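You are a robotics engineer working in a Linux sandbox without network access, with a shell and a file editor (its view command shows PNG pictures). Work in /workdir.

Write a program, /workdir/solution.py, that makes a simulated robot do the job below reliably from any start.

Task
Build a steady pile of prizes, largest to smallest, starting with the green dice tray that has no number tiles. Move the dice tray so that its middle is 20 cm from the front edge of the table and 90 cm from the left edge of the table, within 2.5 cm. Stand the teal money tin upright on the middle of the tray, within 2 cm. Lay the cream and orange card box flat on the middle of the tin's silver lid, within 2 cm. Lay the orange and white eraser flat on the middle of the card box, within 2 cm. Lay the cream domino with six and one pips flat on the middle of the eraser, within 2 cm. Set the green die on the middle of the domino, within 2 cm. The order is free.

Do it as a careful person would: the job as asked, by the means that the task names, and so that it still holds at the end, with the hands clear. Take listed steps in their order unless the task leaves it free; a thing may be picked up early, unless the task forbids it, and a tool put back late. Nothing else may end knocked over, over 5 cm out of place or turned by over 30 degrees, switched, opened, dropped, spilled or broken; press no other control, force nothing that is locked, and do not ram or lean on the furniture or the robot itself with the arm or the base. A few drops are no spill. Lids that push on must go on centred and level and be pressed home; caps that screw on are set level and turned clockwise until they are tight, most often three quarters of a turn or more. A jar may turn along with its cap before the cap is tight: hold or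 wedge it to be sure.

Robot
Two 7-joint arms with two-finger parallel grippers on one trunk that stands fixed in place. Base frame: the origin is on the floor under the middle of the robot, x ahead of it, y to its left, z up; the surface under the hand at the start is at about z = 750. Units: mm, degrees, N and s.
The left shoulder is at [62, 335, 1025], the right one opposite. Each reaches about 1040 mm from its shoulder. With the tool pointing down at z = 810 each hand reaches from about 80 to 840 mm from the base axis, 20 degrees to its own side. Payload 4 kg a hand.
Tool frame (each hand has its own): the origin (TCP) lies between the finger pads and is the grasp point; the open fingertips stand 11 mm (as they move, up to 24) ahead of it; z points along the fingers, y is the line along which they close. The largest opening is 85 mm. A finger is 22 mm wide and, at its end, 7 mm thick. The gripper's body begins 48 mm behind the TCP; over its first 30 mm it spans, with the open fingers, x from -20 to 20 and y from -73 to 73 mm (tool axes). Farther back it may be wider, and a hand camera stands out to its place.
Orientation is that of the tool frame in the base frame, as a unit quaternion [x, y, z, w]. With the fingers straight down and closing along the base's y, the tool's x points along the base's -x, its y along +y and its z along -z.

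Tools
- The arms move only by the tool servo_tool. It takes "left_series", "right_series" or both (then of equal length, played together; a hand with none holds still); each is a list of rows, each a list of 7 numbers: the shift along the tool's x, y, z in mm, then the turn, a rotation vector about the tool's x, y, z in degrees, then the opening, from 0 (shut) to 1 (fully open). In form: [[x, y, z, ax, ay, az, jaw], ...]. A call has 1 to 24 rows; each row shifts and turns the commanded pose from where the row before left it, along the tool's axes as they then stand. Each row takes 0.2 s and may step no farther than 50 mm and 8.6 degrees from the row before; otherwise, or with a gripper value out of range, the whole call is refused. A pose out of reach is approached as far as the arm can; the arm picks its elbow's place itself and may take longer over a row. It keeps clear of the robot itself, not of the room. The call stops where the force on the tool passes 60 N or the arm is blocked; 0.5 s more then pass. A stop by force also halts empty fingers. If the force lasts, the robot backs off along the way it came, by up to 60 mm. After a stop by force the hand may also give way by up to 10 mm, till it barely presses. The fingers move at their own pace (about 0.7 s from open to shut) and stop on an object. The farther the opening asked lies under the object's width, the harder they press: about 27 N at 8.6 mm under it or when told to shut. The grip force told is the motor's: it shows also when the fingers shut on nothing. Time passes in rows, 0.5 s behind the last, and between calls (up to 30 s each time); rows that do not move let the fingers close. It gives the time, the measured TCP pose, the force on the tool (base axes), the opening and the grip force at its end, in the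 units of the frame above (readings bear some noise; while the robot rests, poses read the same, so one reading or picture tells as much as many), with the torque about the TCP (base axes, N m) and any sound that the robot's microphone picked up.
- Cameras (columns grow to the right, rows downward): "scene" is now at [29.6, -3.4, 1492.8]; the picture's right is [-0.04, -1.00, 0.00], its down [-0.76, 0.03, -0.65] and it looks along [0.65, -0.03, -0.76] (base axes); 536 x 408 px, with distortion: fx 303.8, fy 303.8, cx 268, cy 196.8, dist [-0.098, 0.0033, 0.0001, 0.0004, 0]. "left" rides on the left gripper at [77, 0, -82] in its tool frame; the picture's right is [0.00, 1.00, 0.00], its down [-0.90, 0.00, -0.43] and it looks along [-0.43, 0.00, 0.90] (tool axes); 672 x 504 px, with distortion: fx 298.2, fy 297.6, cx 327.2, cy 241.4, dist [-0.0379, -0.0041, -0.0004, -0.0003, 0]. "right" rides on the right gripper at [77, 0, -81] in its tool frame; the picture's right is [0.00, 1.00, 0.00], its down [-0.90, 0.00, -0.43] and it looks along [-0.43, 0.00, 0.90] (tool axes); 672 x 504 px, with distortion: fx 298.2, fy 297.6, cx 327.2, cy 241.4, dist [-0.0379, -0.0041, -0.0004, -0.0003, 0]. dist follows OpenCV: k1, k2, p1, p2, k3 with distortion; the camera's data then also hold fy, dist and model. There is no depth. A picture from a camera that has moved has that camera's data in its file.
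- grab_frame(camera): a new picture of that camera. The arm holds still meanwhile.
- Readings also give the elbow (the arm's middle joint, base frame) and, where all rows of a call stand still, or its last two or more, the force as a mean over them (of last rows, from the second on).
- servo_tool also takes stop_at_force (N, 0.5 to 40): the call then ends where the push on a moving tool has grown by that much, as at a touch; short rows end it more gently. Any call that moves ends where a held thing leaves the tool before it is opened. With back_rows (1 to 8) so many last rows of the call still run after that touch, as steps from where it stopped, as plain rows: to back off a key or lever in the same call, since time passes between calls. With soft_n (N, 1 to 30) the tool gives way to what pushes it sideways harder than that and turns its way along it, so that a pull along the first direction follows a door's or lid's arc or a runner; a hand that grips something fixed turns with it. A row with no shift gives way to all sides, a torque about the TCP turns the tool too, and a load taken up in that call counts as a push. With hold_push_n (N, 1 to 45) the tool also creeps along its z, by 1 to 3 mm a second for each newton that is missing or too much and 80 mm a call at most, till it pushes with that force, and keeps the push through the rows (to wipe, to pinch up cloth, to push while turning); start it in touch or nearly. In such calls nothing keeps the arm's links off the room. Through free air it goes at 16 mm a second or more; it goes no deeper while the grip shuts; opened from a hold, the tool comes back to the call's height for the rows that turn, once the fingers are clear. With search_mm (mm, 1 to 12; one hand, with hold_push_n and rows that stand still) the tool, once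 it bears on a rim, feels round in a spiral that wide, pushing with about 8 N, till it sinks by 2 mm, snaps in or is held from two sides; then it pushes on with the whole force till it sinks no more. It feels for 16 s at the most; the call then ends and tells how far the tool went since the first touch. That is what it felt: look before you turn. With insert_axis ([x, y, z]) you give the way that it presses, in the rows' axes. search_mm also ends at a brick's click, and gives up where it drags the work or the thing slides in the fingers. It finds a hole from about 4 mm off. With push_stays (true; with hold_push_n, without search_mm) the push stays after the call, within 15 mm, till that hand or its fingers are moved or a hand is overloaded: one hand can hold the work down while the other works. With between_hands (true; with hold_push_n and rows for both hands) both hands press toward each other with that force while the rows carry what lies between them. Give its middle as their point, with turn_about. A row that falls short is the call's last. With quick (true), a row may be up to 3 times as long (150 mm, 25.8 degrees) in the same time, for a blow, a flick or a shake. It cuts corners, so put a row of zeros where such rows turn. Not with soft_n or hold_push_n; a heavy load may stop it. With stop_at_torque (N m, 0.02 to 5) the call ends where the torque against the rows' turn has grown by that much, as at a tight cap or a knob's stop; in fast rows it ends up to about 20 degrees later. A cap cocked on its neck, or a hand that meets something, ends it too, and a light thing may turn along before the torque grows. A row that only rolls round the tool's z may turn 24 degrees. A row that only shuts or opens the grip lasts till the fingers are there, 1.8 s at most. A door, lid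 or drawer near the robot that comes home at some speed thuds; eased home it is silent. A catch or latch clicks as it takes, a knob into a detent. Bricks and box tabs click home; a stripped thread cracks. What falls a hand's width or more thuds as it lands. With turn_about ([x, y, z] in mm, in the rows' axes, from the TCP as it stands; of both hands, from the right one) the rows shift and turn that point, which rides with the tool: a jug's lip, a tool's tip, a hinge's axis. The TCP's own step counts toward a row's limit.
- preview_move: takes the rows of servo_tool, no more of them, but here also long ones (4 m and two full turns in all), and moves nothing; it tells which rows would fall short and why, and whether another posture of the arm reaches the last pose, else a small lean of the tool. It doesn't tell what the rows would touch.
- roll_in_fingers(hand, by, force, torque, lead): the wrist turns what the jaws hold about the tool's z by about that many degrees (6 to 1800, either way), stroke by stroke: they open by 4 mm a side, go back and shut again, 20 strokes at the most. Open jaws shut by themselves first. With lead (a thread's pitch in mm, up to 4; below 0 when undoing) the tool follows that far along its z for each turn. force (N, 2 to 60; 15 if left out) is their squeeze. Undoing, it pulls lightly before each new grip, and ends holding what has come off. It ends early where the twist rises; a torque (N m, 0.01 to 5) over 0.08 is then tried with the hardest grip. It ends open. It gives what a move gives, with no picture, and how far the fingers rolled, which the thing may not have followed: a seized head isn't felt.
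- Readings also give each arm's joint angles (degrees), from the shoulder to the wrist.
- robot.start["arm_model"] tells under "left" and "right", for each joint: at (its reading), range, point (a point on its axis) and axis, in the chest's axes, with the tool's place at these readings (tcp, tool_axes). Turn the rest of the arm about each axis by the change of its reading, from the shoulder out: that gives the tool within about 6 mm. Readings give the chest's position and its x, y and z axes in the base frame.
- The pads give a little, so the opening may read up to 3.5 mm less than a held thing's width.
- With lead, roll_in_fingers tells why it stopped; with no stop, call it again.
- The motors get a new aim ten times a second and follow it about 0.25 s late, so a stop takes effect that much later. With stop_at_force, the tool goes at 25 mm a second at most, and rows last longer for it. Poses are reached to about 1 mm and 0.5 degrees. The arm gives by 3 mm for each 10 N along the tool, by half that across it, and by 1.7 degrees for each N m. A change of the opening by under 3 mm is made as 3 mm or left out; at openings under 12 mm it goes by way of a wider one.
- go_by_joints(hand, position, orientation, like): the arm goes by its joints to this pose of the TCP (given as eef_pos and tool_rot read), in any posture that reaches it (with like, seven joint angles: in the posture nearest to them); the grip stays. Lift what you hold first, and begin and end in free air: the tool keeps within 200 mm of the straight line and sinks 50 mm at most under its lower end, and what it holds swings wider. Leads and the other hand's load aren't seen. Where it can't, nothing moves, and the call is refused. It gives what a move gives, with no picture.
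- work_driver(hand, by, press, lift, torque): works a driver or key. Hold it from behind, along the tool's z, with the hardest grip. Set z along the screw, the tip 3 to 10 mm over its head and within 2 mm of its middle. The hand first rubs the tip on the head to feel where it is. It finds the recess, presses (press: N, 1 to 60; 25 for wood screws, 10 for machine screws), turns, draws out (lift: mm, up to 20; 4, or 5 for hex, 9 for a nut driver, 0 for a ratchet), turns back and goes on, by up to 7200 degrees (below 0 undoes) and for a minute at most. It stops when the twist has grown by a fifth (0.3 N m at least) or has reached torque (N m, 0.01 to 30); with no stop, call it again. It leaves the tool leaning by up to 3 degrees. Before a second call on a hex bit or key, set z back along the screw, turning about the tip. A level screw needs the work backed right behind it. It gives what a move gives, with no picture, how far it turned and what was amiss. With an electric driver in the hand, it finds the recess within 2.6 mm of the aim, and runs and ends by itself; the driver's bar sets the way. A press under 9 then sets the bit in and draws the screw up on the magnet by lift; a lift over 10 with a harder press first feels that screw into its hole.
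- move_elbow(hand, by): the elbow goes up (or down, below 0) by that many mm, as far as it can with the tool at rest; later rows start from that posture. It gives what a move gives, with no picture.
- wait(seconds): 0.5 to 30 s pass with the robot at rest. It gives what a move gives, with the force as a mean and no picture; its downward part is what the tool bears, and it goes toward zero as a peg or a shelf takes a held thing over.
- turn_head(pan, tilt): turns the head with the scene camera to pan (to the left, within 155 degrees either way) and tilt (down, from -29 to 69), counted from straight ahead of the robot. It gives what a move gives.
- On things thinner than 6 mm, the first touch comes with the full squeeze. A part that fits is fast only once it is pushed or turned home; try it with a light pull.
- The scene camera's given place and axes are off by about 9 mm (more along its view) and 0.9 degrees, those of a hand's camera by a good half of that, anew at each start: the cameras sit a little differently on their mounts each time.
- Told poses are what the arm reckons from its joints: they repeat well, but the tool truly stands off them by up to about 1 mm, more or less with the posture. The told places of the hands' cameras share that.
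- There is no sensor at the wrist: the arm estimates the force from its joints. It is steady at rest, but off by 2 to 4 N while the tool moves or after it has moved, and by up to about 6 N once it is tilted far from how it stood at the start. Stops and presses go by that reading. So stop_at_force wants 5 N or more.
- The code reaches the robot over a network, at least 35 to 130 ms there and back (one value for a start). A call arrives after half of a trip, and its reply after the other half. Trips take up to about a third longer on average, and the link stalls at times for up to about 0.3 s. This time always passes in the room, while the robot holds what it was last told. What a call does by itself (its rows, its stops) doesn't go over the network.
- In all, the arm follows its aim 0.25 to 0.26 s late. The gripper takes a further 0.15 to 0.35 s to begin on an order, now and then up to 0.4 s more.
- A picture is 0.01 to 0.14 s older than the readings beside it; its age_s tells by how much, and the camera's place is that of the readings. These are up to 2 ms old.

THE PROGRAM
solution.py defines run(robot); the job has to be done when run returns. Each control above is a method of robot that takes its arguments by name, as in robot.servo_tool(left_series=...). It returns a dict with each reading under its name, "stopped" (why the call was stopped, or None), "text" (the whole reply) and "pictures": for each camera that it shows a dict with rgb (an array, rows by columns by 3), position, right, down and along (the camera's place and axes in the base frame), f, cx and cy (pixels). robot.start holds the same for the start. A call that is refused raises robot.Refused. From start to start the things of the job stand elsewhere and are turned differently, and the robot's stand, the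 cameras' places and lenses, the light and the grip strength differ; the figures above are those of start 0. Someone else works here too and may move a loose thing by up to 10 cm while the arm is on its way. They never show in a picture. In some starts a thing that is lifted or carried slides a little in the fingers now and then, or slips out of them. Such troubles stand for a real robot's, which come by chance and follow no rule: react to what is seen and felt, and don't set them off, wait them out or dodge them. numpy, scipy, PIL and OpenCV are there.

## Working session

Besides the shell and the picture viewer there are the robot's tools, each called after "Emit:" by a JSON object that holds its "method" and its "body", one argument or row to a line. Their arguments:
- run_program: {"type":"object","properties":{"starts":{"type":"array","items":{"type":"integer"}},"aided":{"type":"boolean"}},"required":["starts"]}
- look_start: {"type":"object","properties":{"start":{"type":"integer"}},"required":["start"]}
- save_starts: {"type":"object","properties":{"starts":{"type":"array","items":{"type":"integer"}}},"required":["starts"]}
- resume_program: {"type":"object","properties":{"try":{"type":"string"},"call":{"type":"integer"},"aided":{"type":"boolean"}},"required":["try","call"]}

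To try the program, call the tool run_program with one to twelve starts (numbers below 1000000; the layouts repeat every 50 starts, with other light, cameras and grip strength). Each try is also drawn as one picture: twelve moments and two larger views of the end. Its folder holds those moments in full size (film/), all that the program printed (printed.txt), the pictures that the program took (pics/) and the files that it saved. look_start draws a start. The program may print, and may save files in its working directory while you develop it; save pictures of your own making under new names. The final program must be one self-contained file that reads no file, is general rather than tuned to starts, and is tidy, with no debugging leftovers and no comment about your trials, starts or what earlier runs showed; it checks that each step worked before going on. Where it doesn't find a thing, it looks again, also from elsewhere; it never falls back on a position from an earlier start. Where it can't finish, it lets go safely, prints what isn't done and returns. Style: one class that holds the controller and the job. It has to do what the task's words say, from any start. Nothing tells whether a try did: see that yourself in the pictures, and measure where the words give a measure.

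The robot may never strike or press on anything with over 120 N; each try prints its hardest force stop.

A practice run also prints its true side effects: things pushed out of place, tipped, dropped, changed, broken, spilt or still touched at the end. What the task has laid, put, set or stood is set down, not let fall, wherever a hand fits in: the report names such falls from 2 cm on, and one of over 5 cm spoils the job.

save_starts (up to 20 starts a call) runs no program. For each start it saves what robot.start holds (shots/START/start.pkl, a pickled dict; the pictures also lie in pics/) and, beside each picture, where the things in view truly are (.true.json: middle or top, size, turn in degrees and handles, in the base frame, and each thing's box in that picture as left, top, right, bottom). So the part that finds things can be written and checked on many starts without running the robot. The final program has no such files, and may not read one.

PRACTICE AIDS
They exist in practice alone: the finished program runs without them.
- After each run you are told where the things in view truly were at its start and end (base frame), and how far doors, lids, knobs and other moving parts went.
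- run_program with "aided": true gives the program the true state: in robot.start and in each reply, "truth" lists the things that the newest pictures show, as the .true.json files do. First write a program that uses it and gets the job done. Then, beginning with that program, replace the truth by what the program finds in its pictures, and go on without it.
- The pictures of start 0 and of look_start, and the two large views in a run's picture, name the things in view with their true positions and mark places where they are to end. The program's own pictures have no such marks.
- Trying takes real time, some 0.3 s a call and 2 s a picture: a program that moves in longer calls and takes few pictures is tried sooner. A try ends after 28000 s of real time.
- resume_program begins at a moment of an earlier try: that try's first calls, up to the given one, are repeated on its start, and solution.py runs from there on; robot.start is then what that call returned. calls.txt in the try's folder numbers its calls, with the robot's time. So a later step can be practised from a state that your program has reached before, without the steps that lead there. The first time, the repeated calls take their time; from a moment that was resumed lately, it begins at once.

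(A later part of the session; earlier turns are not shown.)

View /workdir/runs/002_start1/pics/000_scene.png

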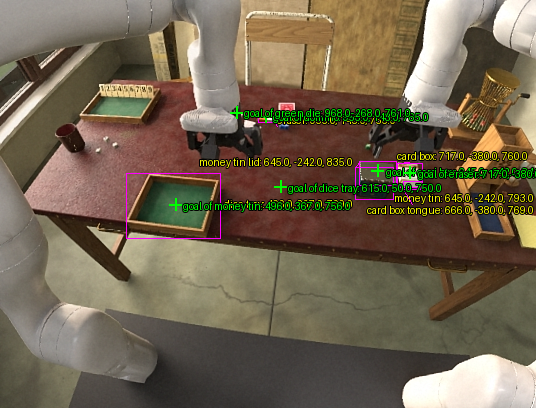

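```bash
cd /workdir; cat > tab.py <<'E'
import json,glob,pickle,sys
from collections import defaultdict
T=defaultdict(dict)
S=sorted(int(p.split('/')[1]) for p in glob.glob('shots/*'))
for s in S:
    for c in ['scene','left','right']:
        for t in json.load(open(f'shots/{s}/pics/000_{c}.true.json'))['things']:
            k=t['name']+(' TOP' if 'top' in t else '')
            T[k][s]=t
for k in T:
    print(k)
    if 'tab' in k or 'tongue' in k or 'flap' in k:
        if 'table' not in k:
            print('  ',len(T[k]), list(T[k].items())[:2]);continue
    for s in S:
        t=T[k].get(s)
        if t: print('  ',s,t.get('centre',t.get('top')),t.get('size'),t.get('yaw'),t.get('tilt'))
for s in S:
    d=pickle.load(open(f'shots/{s}/start.pkl','rb'))
    print(s,d['left_eef_pos'],d['right_eef_pos'],d['head pan, tilt'],d['chest position'],d['pictures']['scene']['f'],d['pictures']['left']['f'])
E
python3 tab.py
```

```text
dice tray
   0 [601.0, 150.0, 769.0] [240.0, 190.0, 38.0] -90.0 0
   1 [496.0, 367.0, 769.0] [240.0, 190.0, 38.0] -90.0 0
   2 [474.0, 417.0, 769.0] [240.0, 190.0, 38.0] -90.0 0
   3 [520.0, 284.0, 769.0] [240.0, 190.0, 38.0] -90.0 0
   4 [536.0, 350.0, 769.0] [240.0, 190.0, 38.0] -90.0 0
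   5 [442.0, 478.0, 769.0] [240.0, 190.0, 38.0] -90.0 0
   6 [538.0, 219.0, 769.0] [240.0, 190.0, 38.0] -90.0 0
   7 [470.0, 318.0, 769.0] [240.0, 190.0, 38.0] -90.0 0
   8 [550.0, 421.0, 769.0] [240.0, 190.0, 38.0] -90.0 0
   9 [500.0, 83.0, 769.0] [240.0, 190.0, 38.0] -90.0 0
   10 [421.0, 547.0, 769.0] [240.0, 190.0, 38.0] -90.0 0
   11 [594.0, 301.0, 769.0] [240.0, 190.0, 38.0] -90.0 0
   12 [545.0, 172.0, 769.0] [240.0, 190.0, 38.0] -90.0 0
   13 [468.0, 505.0, 769.0] [240.0, 190.0, 38.0] -90.0 0
   14 [468.0, 222.0, 769.0] [240.0, 190.0, 38.0] -90.0 0
   15 [581.0, 341.0, 769.0] [240.0, 190.0, 38.0] -90.0 0
   16 [541.0, 231.0, 769.0] [240.0, 190.0, 38.0] -90.0 0
   17 [474.0, 218.0, 769.0] [240.0, 190.0, 38.0] -90.0 0
   18 [628.0, 431.0, 769.0] [240.0, 190.0, 38.0] -90.0 0
   19 [685.0, 235.0, 769.0] [240.0, 190.0, 38.0] -90.0 0
   20 [519.0, 235.0, 769.0] [240.0, 190.0, 38.0] -90.0 0
   21 [575.0, 429.0, 769.0] [240.0, 190.0, 38.0] -90.0 0
   22 [490.0, 138.0, 769.0] [240.0, 190.0, 38.0] -90.0 0
   23 [564.0, 297.0, 769.0] [240.0, 190.0, 38.0] -90.0 0
   24 [413.0, 418.0, 769.0] [240.0, 190.0, 38.0] -90.0 0
   25 [499.0, 231.0, 769.0] [240.0, 190.0, 38.0] -90.0 0
   26 [608.0, 338.0, 769.0] [240.0, 190.0, 38.0] -90.0 0
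   27 [468.0, 290.0, 769.0] [240.0, 190.0, 38.0] -90.0 0
   28 [520.0, 412.0, 769.0] [240.0, 190.0, 38.0] -90.0 0
   29 [594.0, 289.0, 769.0] [240.0, 190.0, 38.0] -90.0 0
table front TOP
   0 [565.0, -50.0, 750.0] [1100.0, 250.0] -90.0 None
   1 [565.0, 50.0, 750.0] [1100.0, 250.0] -90.0 None
   2 [515.0, -50.0, 750.0] [1100.0, 250.0] -90.0 None
   3 [515.0, -50.0, 750.0] [1100.0, 250.0] -90.0 None
   4 [515.0, 0.0, 750.0] [1100.0, 250.0] -90.0 None
   5 [465.0, 50.0, 750.0] [1100.0, 250.0] -90.0 None
   6 [515.0, -50.0, 750.0] [1100.0, 250.0] -90.0 None
   7 [465.0, 0.0, 750.0] [1100.0, 250.0] -90.0 None
   8 [515.0, 50.0, 750.0] [1100.0, 250.0] -90.0 None
   9 [515.0, 0.0, 750.0] [1100.0, 250.0] -90.0 None
   10 [465.0, 50.0, 750.0] [1100.0, 250.0] -90.0 None
   11 [465.0, 0.0, 750.0] [1100.0, 250.0] -90.0 None
   12 [465.0, -50.0, 750.0] [1100.0, 250.0] -90.0 None
   13 [465.0, 0.0, 750.0] [1100.0, 250.0] -90.0 None
   14 [365.0, 50.0, 750.0] [1100.0, 250.0] -90.0 None
   15 [515.0, 50.0, 750.0] [1100.0, 250.0] -90.0 None
   16 [465.0, 50.0, 750.0] [1100.0, 250.0] -90.0 None
   17 [515.0, 50.0, 750.0] [1100.0, 250.0] -90.0 None
   18 [515.0, 0.0, 750.0] [1100.0, 250.0] -90.0 None
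   19 [565.0, 0.0, 750.0] [1100.0, 250.0] -90.0 None
   20 [465.0, 50.0, 750.0] [1100.0, 250.0] -90.0 None
   21 [465.0, 50.0, 750.0] [1100.0, 250.0] -90.0 None
   22 [565.0, 0.0, 750.0] [1100.0, 250.0] -90.0 None
   23 [465.0, 0.0, 750.0] [1100.0, 250.0] -90.0 None
   24 [365.0, 50.0, 750.0] [1100.0, 250.0] -90.0 None
   25 [515.0, 50.0, 750.0] [1100.0, 250.0] -90.0 None
   26 [515.0, -50.0, 750.0] [1100.0, 250.0] -90.0 None
   27 [515.0, 0.0, 750.0] [1100.0, 250.0] -90.0 None
   28 [465.0, 0.0, 750.0] [1100.0, 250.0] -90.0 None
   29 [465.0, 0.0, 750.0] [1100.0, 250.0] -90.0 None
money tin
   0 [570.0, -272.0, 793.0] [100.0, 70.0, 86.0] -90.0 0
   1 [645.0, -242.0, 793.0] [100.0, 70.0, 86.0] -90.0 0
   2 [436.0, -249.0, 793.0] [100.0, 70.0, 86.0] -90.0 0
   3 [589.0, -352.0, 793.0] [100.0, 70.0, 86.0] -90.0 0
   4 [426.0, -206.0, 793.0] [100.0, 70.0, 86.0] -90.0 0
   5 [385.0, -233.0, 793.0] [100.0, 70.0, 86.0] -90.0 0
   6 [475.0, -352.0, 793.0] [100.0, 70.0, 86.0] -90.0 0
   7 [453.0, -198.0, 793.0] [100.0, 70.0, 86.0] -90.0 0
   8 [457.0, -179.0, 793.0] [100.0, 70.0, 86.0] -90.0 0
   9 [555.0, -252.0, 793.0] [100.0, 70.0, 86.0] -90.0 0
   10 [488.0, -403.0, 793.0] [100.0, 70.0, 86.0] -90.0 0
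   11 [595.0, -183.0, 793.0] [100.0, 70.0, 86.0] -90.0 0
   12 [400.0, -420.0, 793.0] [100.0, 70.0, 86.0] -90.0 0
   13 [395.0, -334.0, 793.0] [100.0, 70.0, 86.0] -90.0 0
   14 [273.0, -186.0, 793.0] [100.0, 70.0, 86.0] -90.0 0
   15 [648.0, -174.0, 793.0] [100.0, 70.0, 86.0] -90.0 0
   16 [418.0, -332.0, 793.0] [100.0, 70.0, 86.0] -90.0 0
   17 [607.0, -188.0, 793.0] [100.0, 70.0, 86.0] -90.0 0
   18 [529.0, -365.0, 793.0] [100.0, 70.0, 86.0] -90.0 0
   19 [661.0, -434.0, 793.0] [100.0, 70.0, 86.0] -90.0 0
   20 [426.0, -202.0, 793.0] [100.0, 70.0, 86.0] -90.0 0
   21 [575.0, -303.0, 793.0] [100.0, 70.0, 86.0] -90.0 0
   22 [618.0, -450.0, 793.0] [100.0, 70.0, 86.0] -90.0 0
   23 [352.0, -301.0, 793.0] [100.0, 70.0, 86.0] -90.0 0
   24 [366.0, -265.0, 793.0] [100.0, 70.0, 86.0] -90.0 0
   25 [521.0, -176.0, 793.0] [100.0, 70.0, 86.0] -90.0 0
   26 [500.0, -342.0, 793.0] [100.0, 70.0, 86.0] -90.0 0
   27 [472.0, -403.0, 793.0] [100.0, 70.0, 86.0] -90.0 0
   28 [431.0, -230.0, 793.0] [100.0, 70.0, 86.0] -90.0 0
   29 [506.0, -427.0, 793.0] [100.0, 70.0, 86.0] -90.0 0
dice tray TOP
   0 [601.0, 150.0, 756.0] [200.0, 150.0] -92.0 None
   1 [496.0, 367.0, 756.0] [200.0, 150.0] -92.0 None
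   2 [474.0, 417.0, 756.0] [200.0, 150.0] -92.0 None
   3 [520.0, 284.0, 756.0] [200.0, 150.0] -92.0 None
   4 [536.0, 350.0, 756.0] [200.0, 150.0] -92.0 None
   5 [442.0, 478.0, 756.0] [200.0, 150.0] -92.0 None
   6 [538.0, 219.0, 756.0] [200.0, 150.0] -92.0 None
   7 [470.0, 318.0, 756.0] [200.0, 150.0] -92.0 None
   8 [550.0, 421.0, 756.0] [200.0, 150.0] -92.0 None
   9 [500.0, 83.0, 756.0] [200.0, 150.0] -92.0 None
   10 [421.0, 547.0, 756.0] [200.0, 150.0] -92.0 None
   11 [594.0, 301.0, 756.0] [200.0, 150.0] -92.0 None
   12 [545.0, 172.0, 756.0] [200.0, 150.0] -92.0 None
   13 [468.0, 505.0, 756.0] [200.0, 150.0] -92.0 None
   14 [468.0, 222.0, 756.0] [200.0, 150.0] -92.0 None
   15 [581.0, 341.0, 756.0] [200.0, 150.0] -92.0 None
   16 [541.0, 231.0, 756.0] [200.0, 150.0] -92.0 None
   17 [474.0, 218.0, 756.0] [200.0, 150.0] -92.0 None
   18 [628.0, 431.0, 756.0] [200.0, 150.0] -92.0 None
   19 [685.0, 235.0, 756.0] [200.0, 150.0] -92.0 None
   20 [519.0, 235.0, 756.0] [200.0, 150.0] -92.0 None
   21 [575.0, 429.0, 756.0] [200.0, 150.0] -92.0 None
   22 [490.0, 138.0, 756.0] [200.0, 150.0] -92.0 None
   23 [564.0, 297.0, 756.0] [200.0, 150.0] -92.0 None
   24 [413.0, 418.0, 756.0] [200.0, 150.0] -92.0 None
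   25 [499.0, 231.0, 756.0] [200.0, 150.0] -92.0 None
   26 [608.0, 338.0, 756.0] [200.0, 150.0] -92.0 None
   27 [468.0, 290.0, 756.0] [200.0, 150.0] -92.0 None
   28 [520.0, 412.0, 756.0] [200.0, 150.0] -92.0 None
   29 [594.0, 289.0, 756.0] [200.0, 150.0] -92.0 None
card box
   0 [719.0, -416.0, 760.0] [68.0, 92.0, 20.0] -90.0 0
   1 [717.0, -380.0, 760.0] [68.0, 92.0, 20.0] -90.0 0
   2 [865.0, -522.0, 760.0] [68.0, 92.0, 20.0] -90.0 0
   3 [724.0, -252.0, 760.0] [68.0, 92.0, 20.0] -90.0 0
   4 [793.0, -410.0, 760.0] [68.0, 92.0, 20.0] -90.0 0
   5 [597.0, -273.0, 760.0] [68.0, 92.0, 20.0] -90.0 0
   6 [700.0, -221.0, 760.0] [68.0, 92.0, 20.0] -90.0 0
   7 [790.0, -174.0, 760.0] [68.0, 92.0, 20.0] -90.0 0
   8 [731.0, -151.0, 760.0] [68.0, 92.0, 20.0] -90.0 0
   9 [841.0, -204.0, 760.0] [68.0, 92.0, 20.0] -90.0 0
   10 [772.0, -84.0, 760.0] [68.0, 92.0, 20.0] -90.0 0
   11 [739.0, -421.0, 760.0] [68.0, 92.0, 20.0] -90.0 0
   12 [605.0, -298.0, 760.0] [68.0, 92.0, 20.0] -90.0 0
   13 [745.0, -316.0, 760.0] [68.0, 92.0, 20.0] -90.0 0
   14 [714.0, -417.0, 760.0] [68.0, 92.0, 20.0] -90.0 0
   15 [754.0, -134.0, 760.0] [68.0, 92.0, 20.0] -90.0 0
   16 [873.0, -254.0, 760.0] [68.0, 92.0, 20.0] -90.0 0
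   17 [907.0, -253.0, 760.0] [68.0, 92.0, 20.0] -90.0 0
   18 [648.0, -384.0, 760.0] [68.0, 92.0, 20.0] -90.0 0
   19 [878.0, -205.0, 760.0] [68.0, 92.0, 20.0] -90.0 0
   20 [871.0, -270.0, 760.0] [68.0, 92.0, 20.0] -90.0 0
   21 [858.0, -254.0, 760.0] [68.0, 92.0, 20.0] -90.0 0
   22 [867.0, -307.0, 760.0] [68.0, 92.0, 20.0] -90.0 0
   23 [594.0, -178.0, 760.0] [68.0, 92.0, 20.0] -90.0 0
   24 [612.0, -325.0, 760.0] [68.0, 92.0, 20.0] -90.0 0
   25 [919.0, -227.0, 760.0] [68.0, 92.0, 20.0] -90.0 0
   26 [827.0, -303.0, 760.0] [68.0, 92.0, 20.0] -90.0 0
   27 [720.0, -424.0, 760.0] [68.0, 92.0, 20.0] -90.0 0
   28 [831.0, -267.0, 760.0] [68.0, 92.0, 20.0] -90.0 0
   29 [738.0, -491.0, 760.0] [68.0, 92.0, 20.0] -90.0 0
money tin lid
   0 [570.0, -272.0, 835.0] [105.0, 75.0, 11.0] -90.0 0
   1 [645.0, -242.0, 835.0] [105.0, 75.0, 11.0] -90.0 0
   2 [436.0, -249.0, 835.0] [105.0, 75.0, 11.0] -90.0 0
   3 [589.0, -352.0, 835.0] [105.0, 75.0, 11.0] -90.0 0
   4 [426.0, -206.0, 835.0] [105.0, 75.0, 11.0] -90.0 0
   5 [385.0, -233.0, 835.0] [105.0, 75.0, 11.0] -90.0 0
   6 [475.0, -352.0, 835.0] [105.0, 75.0, 11.0] -90.0 0
   7 [453.0, -198.0, 835.0] [105.0, 75.0, 11.0] -90.0 0
   8 [457.0, -179.0, 835.0] [105.0, 75.0, 11.0] -90.0 0
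   9 [555.0, -252.0, 835.0] [105.0, 75.0, 11.0] -90.0 0
   10 [488.0, -403.0, 835.0] [105.0, 75.0, 11.0] -90.0 0
   11 [595.0, -183.0, 835.0] [105.0, 75.0, 11.0] -90.0 0
   12 [400.0, -420.0, 835.0] [105.0, 75.0, 11.0] -90.0 0
   13 [395.0, -334.0, 835.0] [105.0, 75.0, 11.0] -90.0 0
   14 [273.0, -186.0, 835.0] [105.0, 75.0, 11.0] -90.0 0
   15 [648.0, -174.0, 835.0] [105.0, 75.0, 11.0] -90.0 0
   16 [418.0, -332.0, 835.0] [105.0, 75.0, 11.0] -90.0 0
   17 [607.0, -188.0, 835.0] [105.0, 75.0, 11.0] -90.0 0
   18 [529.0, -365.0, 835.0] [105.0, 75.0, 11.0] -90.0 0
   19 [661.0, -434.0, 835.0] [105.0, 75.0, 11.0] -90.0 0
   20 [426.0, -202.0, 835.0] [105.0, 75.0, 11.0] -90.0 0
   21 [575.0, -303.0, 835.0] [105.0, 75.0, 11.0] -90.0 0
   22 [618.0, -450.0, 835.0] [105.0, 75.0, 11.0] -90.0 0
   23 [352.0, -301.0, 835.0] [105.0, 75.0, 11.0] -90.0 0
   24 [366.0, -265.0, 835.0] [105.0, 75.0, 11.0] -90.0 0
   25 [521.0, -176.0, 835.0] [105.0, 75.0, 11.0] -90.0 0
   26 [500.0, -342.0, 835.0] [105.0, 75.0, 11.0] -90.0 0
   27 [472.0, -403.0, 835.0] [105.0, 75.0, 11.0] -90.0 0
   28 [431.0, -230.0, 835.0] [105.0, 75.0, 11.0] -90.0 0
   29 [506.0, -427.0, 835.0] [105.0, 75.0, 11.0] -90.0 0
eraser
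   0 [866.0, -177.0, 756.0] [62.0, 22.0, 12.0] -90.0 0
   1 [953.0, 148.0, 756.0] [62.0, 22.0, 12.0] -90.0 0
   2 [968.0, -135.0, 756.0] [62.0, 22.0, 12.0] -90.0 0
   3 [852.0, -208.0, 756.0] [62.0, 22.0, 12.0] -90.0 0
   4 [939.0, 157.0, 756.0] [62.0, 22.0, 12.0] -90.0 0
   5 [792.0, -63.0, 756.0] [62.0, 22.0, 12.0] -90.0 0
   6 [670.0, 134.0, 756.0] [62.0, 22.0, 12.0] -90.0 0
   7 [710.0, 56.0, 756.0] [62.0, 22.0, 12.0] -90.0 0
   8 [817.0, -37.0, 756.0] [62.0, 22.0, 12.0] -90.0 0
   9 [951.0, 143.0, 756.0] [62.0, 22.0, 12.0] -90.0 0
   10 [666.0, 176.0, 756.0] [62.0, 22.0, 12.0] -90.0 0
   11 [864.0, 121.0, 756.0] [62.0, 22.0, 12.0] -90.0 0
   12 [662.0, -223.0, 756.0] [62.0, 22.0, 12.0] -90.0 0
   13 [666.0, -76.0, 756.0] [62.0, 22.0, 12.0] -90.0 0
   14 [606.0, 94.0, 756.0] [62.0, 22.0, 12.0] -90.0 0
   15 [790.0, 131.0, 756.0] [62.0, 22.0, 12.0] -90.0 0
   16 [945.0, 154.0, 756.0] [62.0, 22.0, 12.0] -90.0 0
   17 [842.0, -139.0, 756.0] [62.0, 22.0, 12.0] -90.0 0
   18 [827.0, -107.0, 756.0] [62.0, 22.0, 12.0] -90.0 0
   19 [838.0, -43.0, 756.0] [62.0, 22.0, 12.0] -90.0 0
   20 [723.0, 21.0, 756.0] [62.0, 22.0, 12.0] -90.0 0
   21 [930.0, -28.0, 756.0] [62.0, 22.0, 12.0] -90.0 0
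   22 [804.0, 100.0, 756.0] [62.0, 22.0, 12.0] -90.0 0
   23 [741.0, 19.0, 756.0] [62.0, 22.0, 12.0] -90.0 0
   24 [843.0, -35.0, 756.0] [62.0, 22.0, 12.0] -90.0 0
   25 [851.0, -89.0, 756.0] [62.0, 22.0, 12.0] -90.0 0
   26 [714.0, 63.0, 756.0] [62.0, 22.0, 12.0] -90.0 0
   27 [711.0, -95.0, 756.0] [62.0, 22.0, 12.0] -90.0 0
   28 [753.0, 102.0, 756.0] [62.0, 22.0, 12.0] -90.0 0
   29 [771.0, -116.0, 756.0] [62.0, 22.0, 12.0] -90.0 0
domino
   0 [786.0, 320.0, 754.0] [48.0, 24.0, 8.0] -90.0 0
   1 [968.0, 268.0, 754.0] [48.0, 24.0, 8.0] -90.0 0
   2 [927.0, 243.0, 754.0] [48.0, 24.0, 8.0] -90.0 0
   3 [946.0, 171.0, 754.0] [48.0, 24.0, 8.0] -90.0 0
   4 [729.0, 325.0, 754.0] [48.0, 24.0, 8.0] -90.0 0
   5 [924.0, 191.0, 754.0] [48.0, 24.0, 8.0] -90.0 0
   6 [723.0, 265.0, 754.0] [48.0, 24.0, 8.0] -90.0 0
   7 [846.0, 297.0, 754.0] [48.0, 24.0, 8.0] -90.0 0
   8 [819.0, 248.0, 754.0] [48.0, 24.0, 8.0] -90.0 0
   9 [720.0, 393.0, 754.0] [48.0, 24.0, 8.0] -90.0 0
   10 [749.0, 367.0, 754.0] [48.0, 24.0, 8.0] -90.0 0
   11 [748.0, 269.0, 754.0] [48.0, 24.0, 8.0] -90.0 0
   12 [800.0, 241.0, 754.0] [48.0, 24.0, 8.0] -90.0 0
   13 [751.0, 113.0, 754.0] [48.0, 24.0, 8.0] -90.0 0
   14 [752.0, 392.0, 754.0] [48.0, 24.0, 8.0] -90.0 0
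   15 [774.0, 309.0, 754.0] [48.0, 24.0, 8.0] -90.0 0
   16 [721.0, 154.0, 754.0] [48.0, 24.0, 8.0] -90.0 0
   17 [692.0, 296.0, 754.0] [48.0, 24.0, 8.0] -90.0 0
   18 [970.0, 224.0, 754.0] [48.0, 24.0, 8.0] -90.0 0
   19 [981.0, 180.0, 754.0] [48.0, 24.0, 8.0] -90.0 0
   20 [677.0, 327.0, 754.0] [48.0, 24.0, 8.0] -90.0 0
   21 [822.0, 364.0, 754.0] [48.0, 24.0, 8.0] -90.0 0
   22 [766.0, 177.0, 754.0] [48.0, 24.0, 8.0] -90.0 0
   23 [872.0, 116.0, 754.0] [48.0, 24.0, 8.0] -90.0 0
   24 [655.0, 189.0, 754.0] [48.0, 24.0, 8.0] -90.0 0
   25 [908.0, 221.0, 754.0] [48.0, 24.0, 8.0] -90.0 0
   26 [822.0, 284.0, 754.0] [48.0, 24.0, 8.0] -90.0 0
   27 [909.0, 289.0, 754.0] [48.0, 24.0, 8.0] -90.0 0
   28 [655.0, 201.0, 754.0] [48.0, 24.0, 8.0] -90.0 0
   29 [915.0, 211.0, 754.0] [48.0, 24.0, 8.0] -90.0 0
green die
   0 [967.0, -263.0, 758.0] [16.0, 16.0, 16.0] 16.0 0
   1 [841.0, -250.0, 758.0] [16.0, 16.0, 16.0] -99.0 0
   2 [772.0, -321.0, 758.0] [16.0, 16.0, 16.0] -91.0 0
   3 [895.0, -163.0, 758.0] [16.0, 16.0, 16.0] 0.0 0
   4 [696.0, -163.0, 758.0] [16.0, 16.0, 16.0] 85.0 0
   5 [669.0, -152.0, 758.0] [16.0, 16.0, 16.0] 45.0 0
   6 [893.0, -377.0, 758.0] [16.0, 16.0, 16.0] -67.0 0
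   7 [752.0, -332.0, 758.0] [16.0, 16.0, 16.0] -62.0 0
   8 [916.0, -199.0, 758.0] [16.0, 16.0, 16.0] -19.0 0
   9 [842.0, -329.0, 758.0] [16.0, 16.0, 16.0] -145.0 0
   10 [795.0, -243.0, 758.0] [16.0, 16.0, 16.0] -64.0 0
   11 [804.0, -344.0, 758.0] [16.0, 16.0, 16.0] -9.0 0
   12 [782.0, -409.0, 758.0] [16.0, 16.0, 16.0] 29.0 0
   13 [845.0, -126.0, 758.0] [16.0, 16.0, 16.0] -167.0 0
   14 [769.0, -55.0, 758.0] [16.0, 16.0, 16.0] 165.0 0
   15 [823.0, -3.0, 758.0] [16.0, 16.0, 16.0] -22.0 0
   16 [656.0, -172.0, 758.0] [16.0, 16.0, 16.0] -141.0 0
   18 [837.0, -239.0, 758.0] [16.0, 16.0, 16.0] 56.0 0
   19 [881.0, -50.0, 758.0] [16.0, 16.0, 16.0] -103.0 0
   20 [733.0, -91.0, 758.0] [16.0, 16.0, 16.0] -176.0 0
   21 [862.0, -8.0, 758.0] [16.0, 16.0, 16.0] 24.0 0
   22 [947.0, -65.0, 758.0] [16.0, 16.0, 16.0] 170.0 0
   23 [730.0, -156.0, 758.0] [16.0, 16.0, 16.0] 88.0 0
   24 [689.0, -332.0, 758.0] [16.0, 16.0, 16.0] -124.0 0
   25 [785.0, -132.0, 758.0] [16.0, 16.0, 16.0] 38.0 0
   27 [706.0, -337.0, 758.0] [16.0, 16.0, 16.0] 152.0 0
   28 [879.0, -193.0, 758.0] [16.0, 16.0, 16.0] -142.0 0
   29 [787.0, -221.0, 758.0] [16.0, 16.0, 16.0] -176.0 0
card box left tab
   18 [(0, {'name': 'card box left tab', 'centre': [673.0, -388.0, 760.0], 'moves': 'turns', 'axis': [0.0, 0.0, 1.0], 'pivot': [674.0, -383.0, 760.0], 'now': 80.0, 'shut_open': [90.0, 95.0], 'box': [234, 297, 241, 304]}), (3, {'name': 'card box left tab', 'centre': [678.0, -224.0, 760.0], 'moves': 'turns', 'axis': [0.0, 0.0, 1.0], 'pivot': [679.0, -219.0, 760.0], 'now': 80.0, 'shut_open': [90.0, 95.0]})]
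card box tongue
   27 [(0, {'name': 'card box tongue', 'centre': [669.0, -416.0, 769.0], 'handles': [[673.0, -416.0, 772.0]], 'moves': 'turns', 'axis': [0.0, -1.0, 0.0], 'pivot': [662.0, -416.0, 765.0], 'now': -7.1, 'shut_open': [0.0, 95.0], 'box': [184, 295, 236, 311]}), (1, {'name': 'card box tongue', 'centre': [666.0, -380.0, 769.0], 'handles': [[671.0, -380.0, 772.0]], 'moves': 'turns', 'axis': [0.0, -1.0, 0.0], 'pivot': [660.0, -380.0, 765.0], 'now': -7.1, 'shut_open': [0.0, 95.0], 'box': [185, 277, 229, 290]})]
card box flap
   16 [(3, {'name': 'card box flap', 'centre': [672.0, -252.0, 758.0], 'handles': [[668.0, -252.0, 763.0]], 'moves': 'turns', 'axis': [0.0, -1.0, 0.0], 'pivot': [678.0, -252.0, 751.0], 'now': 38.8, 'shut_open': [0.0, 90.0]}), (4, {'name': 'card box flap', 'centre': [741.0, -410.0, 758.0], 'handles': [[737.0, -410.0, 763.0]], 'moves': 'turns', 'axis': [0.0, -1.0, 0.0], 'pivot': [747.0, -410.0, 751.0], 'now': 38.8, 'shut_open': [0.0, 90.0]})]
folded card leaf
   3 [851.0, 103.0, 764.0] None None None
   5 [801.0, 203.0, 764.0] None None None
   6 [851.0, 103.0, 764.0] None None None
   11 [801.0, 153.0, 764.0] None None None
   13 [801.0, 153.0, 764.0] None None None
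   14 [701.0, 203.0, 764.0] None None None
   16 [801.0, 203.0, 764.0] None None None
   17 [851.0, 203.0, 764.0] None None None
   18 [851.0, 153.0, 764.0] None None None
   19 [901.0, 153.0, 764.0] None None None
   20 [801.0, 203.0, 764.0] None None None
   21 [801.0, 203.0, 764.0] None None None
   23 [801.0, 153.0, 764.0] None None None
   24 [701.0, 203.0, 764.0] None None None
   27 [851.0, 153.0, 764.0] None None None
   28 [801.0, 153.0, 764.0] None None None
black sketch pen
   3 [859.0, 131.0, 755.0] [8.0, 8.0, 128.0] 77.0 89
   5 [809.0, 231.0, 755.0] [8.0, 8.0, 128.0] 77.0 89
   6 [859.0, 131.0, 755.0] [8.0, 8.0, 128.0] 77.0 89
   11 [809.0, 181.0, 755.0] [8.0, 8.0, 128.0] 77.0 89
   13 [809.0, 181.0, 755.0] [8.0, 8.0, 128.0] 77.0 89
   14 [709.0, 231.0, 755.0] [8.0, 8.0, 128.0] 77.0 89
   16 [809.0, 231.0, 755.0] [8.0, 8.0, 128.0] 77.0 89
   18 [859.0, 181.0, 755.0] [8.0, 8.0, 128.0] 77.0 89
   20 [809.0, 231.0, 755.0] [8.0, 8.0, 128.0] 77.0 89
   21 [809.0, 231.0, 755.0] [8.0, 8.0, 128.0] 77.0 89
   23 [809.0, 181.0, 755.0] [8.0, 8.0, 128.0] 77.0 89
   24 [709.0, 231.0, 755.0] [8.0, 8.0, 128.0] 77.0 89
   27 [859.0, 181.0, 755.0] [8.0, 8.0, 128.0] 77.0 89
   28 [809.0, 181.0, 755.0] [8.0, 8.0, 128.0] 77.0 89
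pen cap
   3 [850.0, 74.0, 756.0] [10.0, 10.0, 34.0] 77.0 89
   5 [800.0, 174.0, 756.0] [10.0, 10.0, 34.0] 77.0 89
   6 [850.0, 74.0, 756.0] [10.0, 10.0, 34.0] 77.0 89
   11 [800.0, 124.0, 756.0] [10.0, 10.0, 34.0] 77.0 89
   13 [800.0, 124.0, 756.0] [10.0, 10.0, 34.0] 77.0 89
   14 [700.0, 174.0, 756.0] [10.0, 10.0, 34.0] 77.0 89
   16 [800.0, 174.0, 756.0] [10.0, 10.0, 34.0] 77.0 89
   17 [850.0, 174.0, 756.0] [10.0, 10.0, 34.0] 77.0 89
   18 [850.0, 124.0, 756.0] [10.0, 10.0, 34.0] 77.0 89
   19 [900.0, 124.0, 756.0] [10.0, 10.0, 34.0] 77.0 89
   20 [800.0, 174.0, 756.0] [10.0, 10.0, 34.0] 77.0 89
   21 [800.0, 174.0, 756.0] [10.0, 10.0, 34.0] 77.0 89
   24 [700.0, 174.0, 756.0] [10.0, 10.0, 34.0] 77.0 89
   27 [850.0, 124.0, 756.0] [10.0, 10.0, 34.0] 77.0 89
   28 [800.0, 124.0, 756.0] [10.0, 10.0, 34.0] 77.0 89
folded card
   5 [808.0, 201.0, 750.0] [44.0, 29.0, 1.0] -104.0 0
   11 [808.0, 151.0, 750.0] [44.0, 29.0, 1.0] -104.0 0
   13 [808.0, 151.0, 750.0] [44.0, 29.0, 1.0] -104.0 0
   14 [708.0, 201.0, 750.0] [44.0, 29.0, 1.0] -104.0 0
   16 [808.0, 201.0, 750.0] [44.0, 29.0, 1.0] -104.0 0
   17 [858.0, 201.0, 750.0] [44.0, 29.0, 1.0] -104.0 0
   20 [808.0, 201.0, 750.0] [44.0, 29.0, 1.0] -104.0 0
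   21 [808.0, 201.0, 750.0] [44.0, 29.0, 1.0] -104.0 0
   24 [708.0, 201.0, 750.0] [44.0, 29.0, 1.0] -104.0 0
   28 [808.0, 151.0, 750.0] [44.0, 29.0, 1.0] -104.0 0
blue die
   5 [811.0, 77.0, 759.0] [18.0, 18.0, 18.0] -83.0 0
   11 [811.0, 27.0, 759.0] [18.0, 18.0, 18.0] -83.0 0
   14 [712.0, 58.0, 759.0] [18.0, 18.0, 18.0] -86.0 0
   17 [861.0, 77.0, 759.0] [18.0, 18.0, 18.0] -83.0 0
   20 [812.0, 58.0, 759.0] [18.0, 18.0, 18.0] -86.0 0
   21 [812.0, 58.0, 759.0] [18.0, 18.0, 18.0] -86.0 0
   24 [712.0, 58.0, 759.0] [18.0, 18.0, 18.0] -86.0 0
   27 [862.0, 8.0, 759.0] [18.0, 18.0, 18.0] -86.0 0
dice tower
   17 [580.0, -610.0, 865.0] [112.0, 270.0, 230.0] -90.0 0
   22 [630.0, -660.0, 865.0] [112.0, 270.0, 230.0] -90.0 0
   23 [530.0, -660.0, 865.0] [112.0, 270.0, 230.0] -90.0 0
   26 [580.0, -710.0, 865.0] [112.0, 270.0, 230.0] -90.0 0
   29 [530.0, -660.0, 865.0] [112.0, 270.0, 230.0] -90.0 0
paper drawer
   17 [578.0, -500.0, 643.0] None None None
   22 [628.0, -550.0, 643.0] None None None
   23 [528.0, -550.0, 643.0] None None None
   26 [578.0, -600.0, 643.0] None None None
   29 [529.0, -550.0, 643.0] None None None
0 [451.6, 88.6, 1084.0] [518.0, -273.2, 989.5] [-2.3, 49.5] [0.1, 0.1, 1024.7] 303.8 298.2
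1 [434.4, 151.4, 1051.3] [501.0, -211.0, 1049.3] [7.6, 53.4] [0.0, -0.0, 1024.6] 288.3 298.2
2 [432.8, 155.1, 1077.1] [466.3, -279.6, 1031.7] [-3.3, 51.9] [0.1, 0.1, 1024.7] 282.6 298.2
3 [507.3, 194.5, 988.0] [451.7, -301.8, 1081.7] [-4.1, 43.5] [0.1, -0.2, 1024.8] 327.6 298.2
4 [431.6, 158.2, 1061.2] [509.0, -190.1, 1005.7] [-2.9, 54.7] [-0.0, -0.0, 1024.6] 279.4 298.2
5 [528.3, 282.2, 988.1] [494.9, -226.4, 1031.6] [2.2, 43.0] [-0.1, 0.3, 1024.9] 276.3 298.2
6 [516.4, 169.1, 1007.8] [469.2, -274.7, 1027.9] [-1.6, 45.4] [0.0, -0.1, 1024.7] 290.3 298.2
7 [439.9, 136.9, 1079.8] [481.4, -252.1, 1062.9] [4.7, 54.7] [-0.0, 0.0, 1024.8] 278.2 298.2
8 [488.3, 237.2, 1057.2] [506.5, -195.5, 1027.4] [6.0, 46.4] [0.1, -0.1, 1024.7] 287.3 298.2
9 [422.0, 182.3, 1074.6] [504.5, -202.6, 1055.2] [-3.4, 51.9] [-0.1, 0.0, 1024.9] 294.0 298.2
10 [417.8, 192.5, 1081.9] [521.0, -153.8, 1030.1] [6.7, 47.0] [0.0, 0.1, 1024.8] 283.9 298.2
11 [512.7, 181.1, 1048.7] [474.8, -265.5, 1062.0] [1.6, 43.9] [-0.0, -0.1, 1024.7] 321.5 298.2
12 [453.8, 74.3, 1078.4] [453.5, -299.2, 1054.1] [-4.7, 51.4] [0.1, -0.1, 1024.7] 319.8 298.2
13 [496.9, 219.2, 1042.0] [498.7, -215.9, 1045.9] [1.5, 45.2] [-0.1, -0.0, 1025.0] 278.2 298.2
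14 [423.1, 180.5, 1076.1] [506.8, -195.3, 1050.0] [4.8, 58.0] [0.0, 0.0, 1024.8] 283.6 298.2
15 [465.3, 281.6, 1066.2] [425.2, -175.2, 1077.9] [2.8, 50.5] [0.0, -0.1, 1024.9] 322.3 298.2
16 [503.3, 203.7, 1040.9] [495.8, -223.6, 1021.5] [4.9, 44.5] [-0.1, 0.2, 1024.9] 281.3 298.2
17 [521.3, 151.0, 988.7] [540.6, -317.4, 988.4] [3.4, 44.1] [0.0, 0.0, 1024.9] 309.2 298.2
18 [515.1, 172.9, 1023.7] [410.3, -207.3, 1090.8] [-0.3, 42.4] [0.2, -0.1, 1024.8] 330.7 298.2
19 [523.1, 145.9, 989.7] [496.9, -221.3, 1023.7] [4.6, 55.6] [-0.0, 0.0, 1024.7] 293.3 298.2
20 [517.4, 166.8, 995.4] [508.7, -189.8, 1041.6] [4.1, 46.0] [0.0, -0.1, 1024.8] 315.8 298.2
21 [493.0, 228.6, 1011.4] [483.3, -249.7, 1068.2] [1.4, 52.8] [0.0, 0.1, 1024.9] 292.8 298.2
22 [535.1, 95.8, 1024.2] [550.4, -300.6, 987.1] [0.6, 47.6] [0.0, -0.0, 1024.9] 306.3 298.2
23 [495.6, 223.0, 1056.2] [518.5, -304.9, 998.7] [-0.8, 58.2] [0.1, 0.1, 1024.9] 331.4 298.2
24 [506.9, 196.3, 1007.4] [468.2, -275.9, 1084.3] [7.2, 62.6] [0.2, -0.2, 1024.8] 298.1 298.2
25 [417.9, 191.2, 1090.2] [423.1, -180.2, 1087.3] [4.4, 46.7] [-0.1, -0.1, 1024.7] 320.7 298.2
26 [431.0, 160.2, 1073.6] [534.2, -329.6, 995.4] [-7.1, 49.4] [0.1, -0.1, 1024.7] 294.3 298.2
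27 [522.2, 152.0, 991.3] [467.5, -277.2, 1028.6] [-2.5, 60.9] [0.2, -0.3, 1024.8] 278.8 298.2
28 [483.6, 248.6, 1032.2] [480.4, -254.7, 1071.6] [-0.5, 43.9] [0.0, 0.0, 1024.8] 291.5 298.2
29 [449.3, 97.9, 1055.1] [504.1, -372.6, 985.8] [0.2, 48.9] [0.0, 0.1, 1024.9] 299.8 298.2
```

```bash
cd /workdir; cat > mont.py <<'E'
import sys,cv2,numpy as np
def mont(paths,cols,out,scale=1):
    ims=[cv2.imread(p) for p in paths]
    ims=[cv2.resize(i,None,fx=scale,fy=scale,interpolation=cv2.INTER_AREA if scale<1 else cv2.INTER_CUBIC) for i in ims]
    h=max(i.shape[0] for i in ims);w=max(i.shape[1] for i in ims)
    rows=(len(ims)+cols-1)//cols
    M=np.zeros((rows*h,cols*w,3),np.uint8)
    for k,i in enumerate(ims):
        M[k//cols*h:k//cols*h+i.shape[0],k%cols*w:k%cols*w+i.shape[1]]=i
    cv2.imwrite(out,M)
if __name__=='__main__':
    mont(sys.argv[4:],int(sys.argv[2]),sys.argv[1],float(sys.argv[3]))
E
mkdir -p v; python3 mont.py v/m1.png 3 1 shots/{0,2,3,4,5,6,7,8,9}/pics/000_scene.png
```

```text
(no output)
```

View /workdir/v/m1.png

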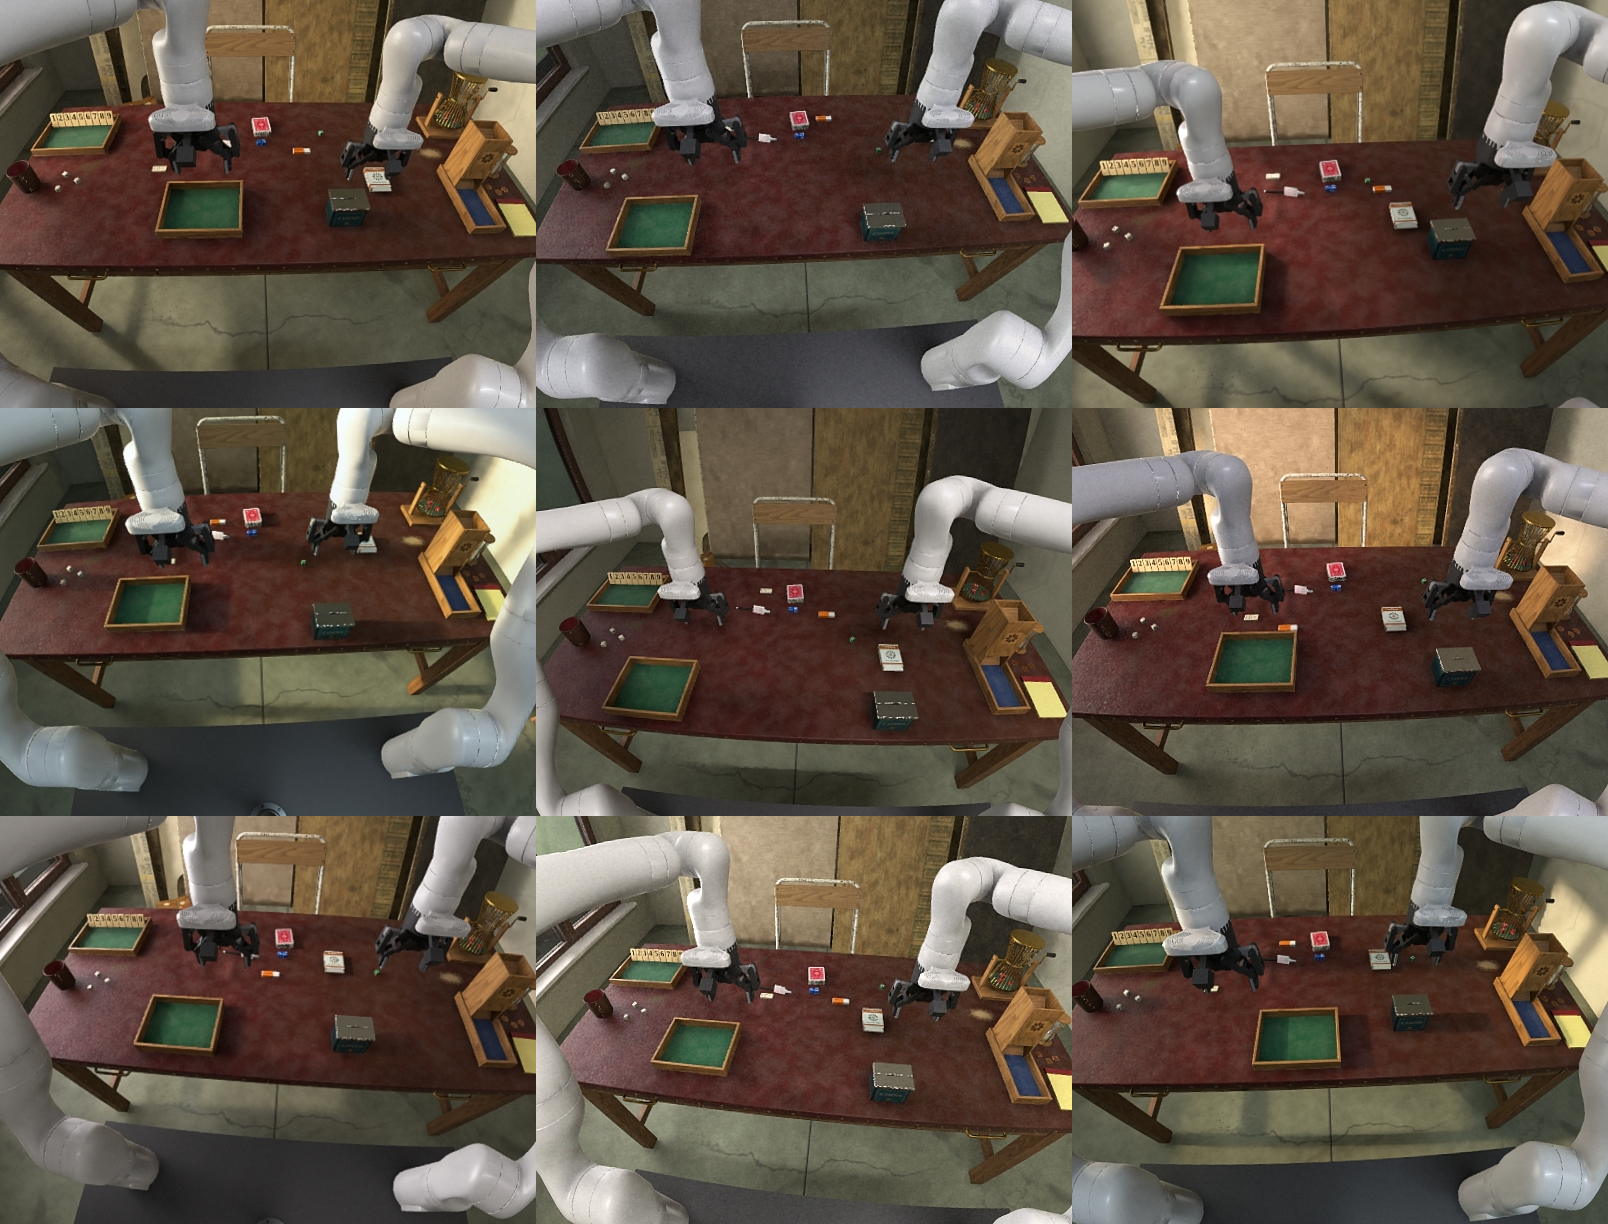

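```bash
cd /workdir; mkdir -p dev; cat > dev/base.py <<'E'
import numpy as np, cv2, pickle
from scipy.spatial.transform import Rotation as Rot

def tool_rot(yaw=0., tilt=0., roll=0.):
    """camera on the far side; yaw about z; tilt forward"""
    base = np.array([[1.,0,0],[0,-1,0],[0,0,-1]])
    return Rot.from_euler('z',yaw,degrees=True).as_matrix() @ Rot.from_euler('y',-tilt,degrees=True).as_matrix() @ base @ Rot.from_euler('z',roll,degrees=True).as_matrix()

class B:
    def __init__(s, robot):
        s.robot=robot; s.r=dict(robot.start); s.jaw={'left':1.,'right':1.}; s.n=0
    def take(s,r):
        s.r.update(r); return r
    def pose(s,h):
        return np.array(s.r[h+'_eef_pos'],float), Rot.from_quat(s.r[h+'_tool_rot']).as_matrix()
    def rows(s,h,p,R,step=40,turn=8):
        p0,R0=s.pose(h); p=np.array(p,float)
        rv=Rot.from_matrix(R0.T@R).as_rotvec()
        n=int(max(1,np.ceil(np.linalg.norm(p-p0)/step),np.ceil(np.degrees(np.linalg.norm(rv))/turn)))
        out=[]
        for k in range(n):
            Rk=R0@Rot.from_rotvec(rv*k/n).as_matrix()
            out.append([*(Rk.T@(p-p0)/n),*np.degrees(rv/n),s.jaw[h]])
        return [[float(v) for v in r] for r in out]
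    def move(s,h,p,R,step=40,turn=8,**kw):
        rows=s.rows(h,p,R,step,turn)
        for i in range(0,len(rows),24):
            r=s.take(s.robot.servo_tool(**{h+'_series':rows[i:i+24]},**kw))
            if r['stopped']: print('stopped',r['stopped']); break
        p1,R1=s.pose(h)
        print(h,'move',np.round(p,1),'err',np.round(p1-p,1),round(np.degrees(Rot.from_matrix(R1.T@R).magnitude()),2),'q',s.r[h+'_joint angles'],'F',s.r[h+'_force'],'t',s.r['clock'])
        return r
    def roll(s,h,a):
        n=int(np.ceil(abs(a)/23))
        return s.take(s.robot.servo_tool(**{h+'_series':[[0,0,0,0,0,a/n,s.jaw[h]]]*n}))
    def grip(s,h,j):
        s.jaw[h]=j
        r=s.take(s.robot.servo_tool(**{h+'_series':[[0,0,0,0,0,0,j]]}))
        print(h,'grip',j,r[h+'_finger_gap'],r[h+'_gripper_force'],r[h+'_force'],r['clock'])
        return r
    def pic(s,c,tag=''):
        r=s.take(s.robot.grab_frame(camera=c))
        s.n+=1
        pickle.dump({k:v for k,v in r.items()},open(f'f{s.n:03d}_{c}{tag}.pkl','wb'))
        return r
E
cat dev/base.py > solution.py; cat >> solution.py <<'E'
def run(robot):
    b=B(robot)
    T={t['name']:t for t in robot.start['truth'] if 'centre' in t} if isinstance(robot.start['truth'],list) else robot.start['truth']
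    print(T.keys())
    r=b.roll('left',180); print(r['text']); print(r.keys(), r.get('pictures',{}).keys())
    r=b.roll('right',180); print(r['right_joint angles'])
    r=robot.preview_move(left_series=[[400,0,100,0,0,0,1]]); print(r['text'], r.keys())
    b.move('left',[650,250,1000],tool_rot(0,25)); r=b.pic('left'); print(r['text'], r.keys())
    b.move('right',[650,-250,1000],tool_rot(0,25)); b.pic('right')
    b.move('left',[786,320,830],tool_rot(0,25)); b.pic('left')
    b.move('right',[719,-416,850],tool_rot(0,25)); b.pic('right')
    b.move('right',[866,-177,830],tool_rot(0,35)); b.pic('right')
    b.move('right',[967,-263,830],tool_rot(0,45)); b.pic('right');b.pic('scene')
    b.move('right',[570,-272,950],tool_rot(0,25)); b.pic('right')
    b.move('left',[601,150,950],tool_rot(0,25)); b.pic('left')
    b.move('left',[450,700,1000],tool_rot(0,25)); b.pic('left')
    b.pic('scene')
E
```

```text
(no output)
```

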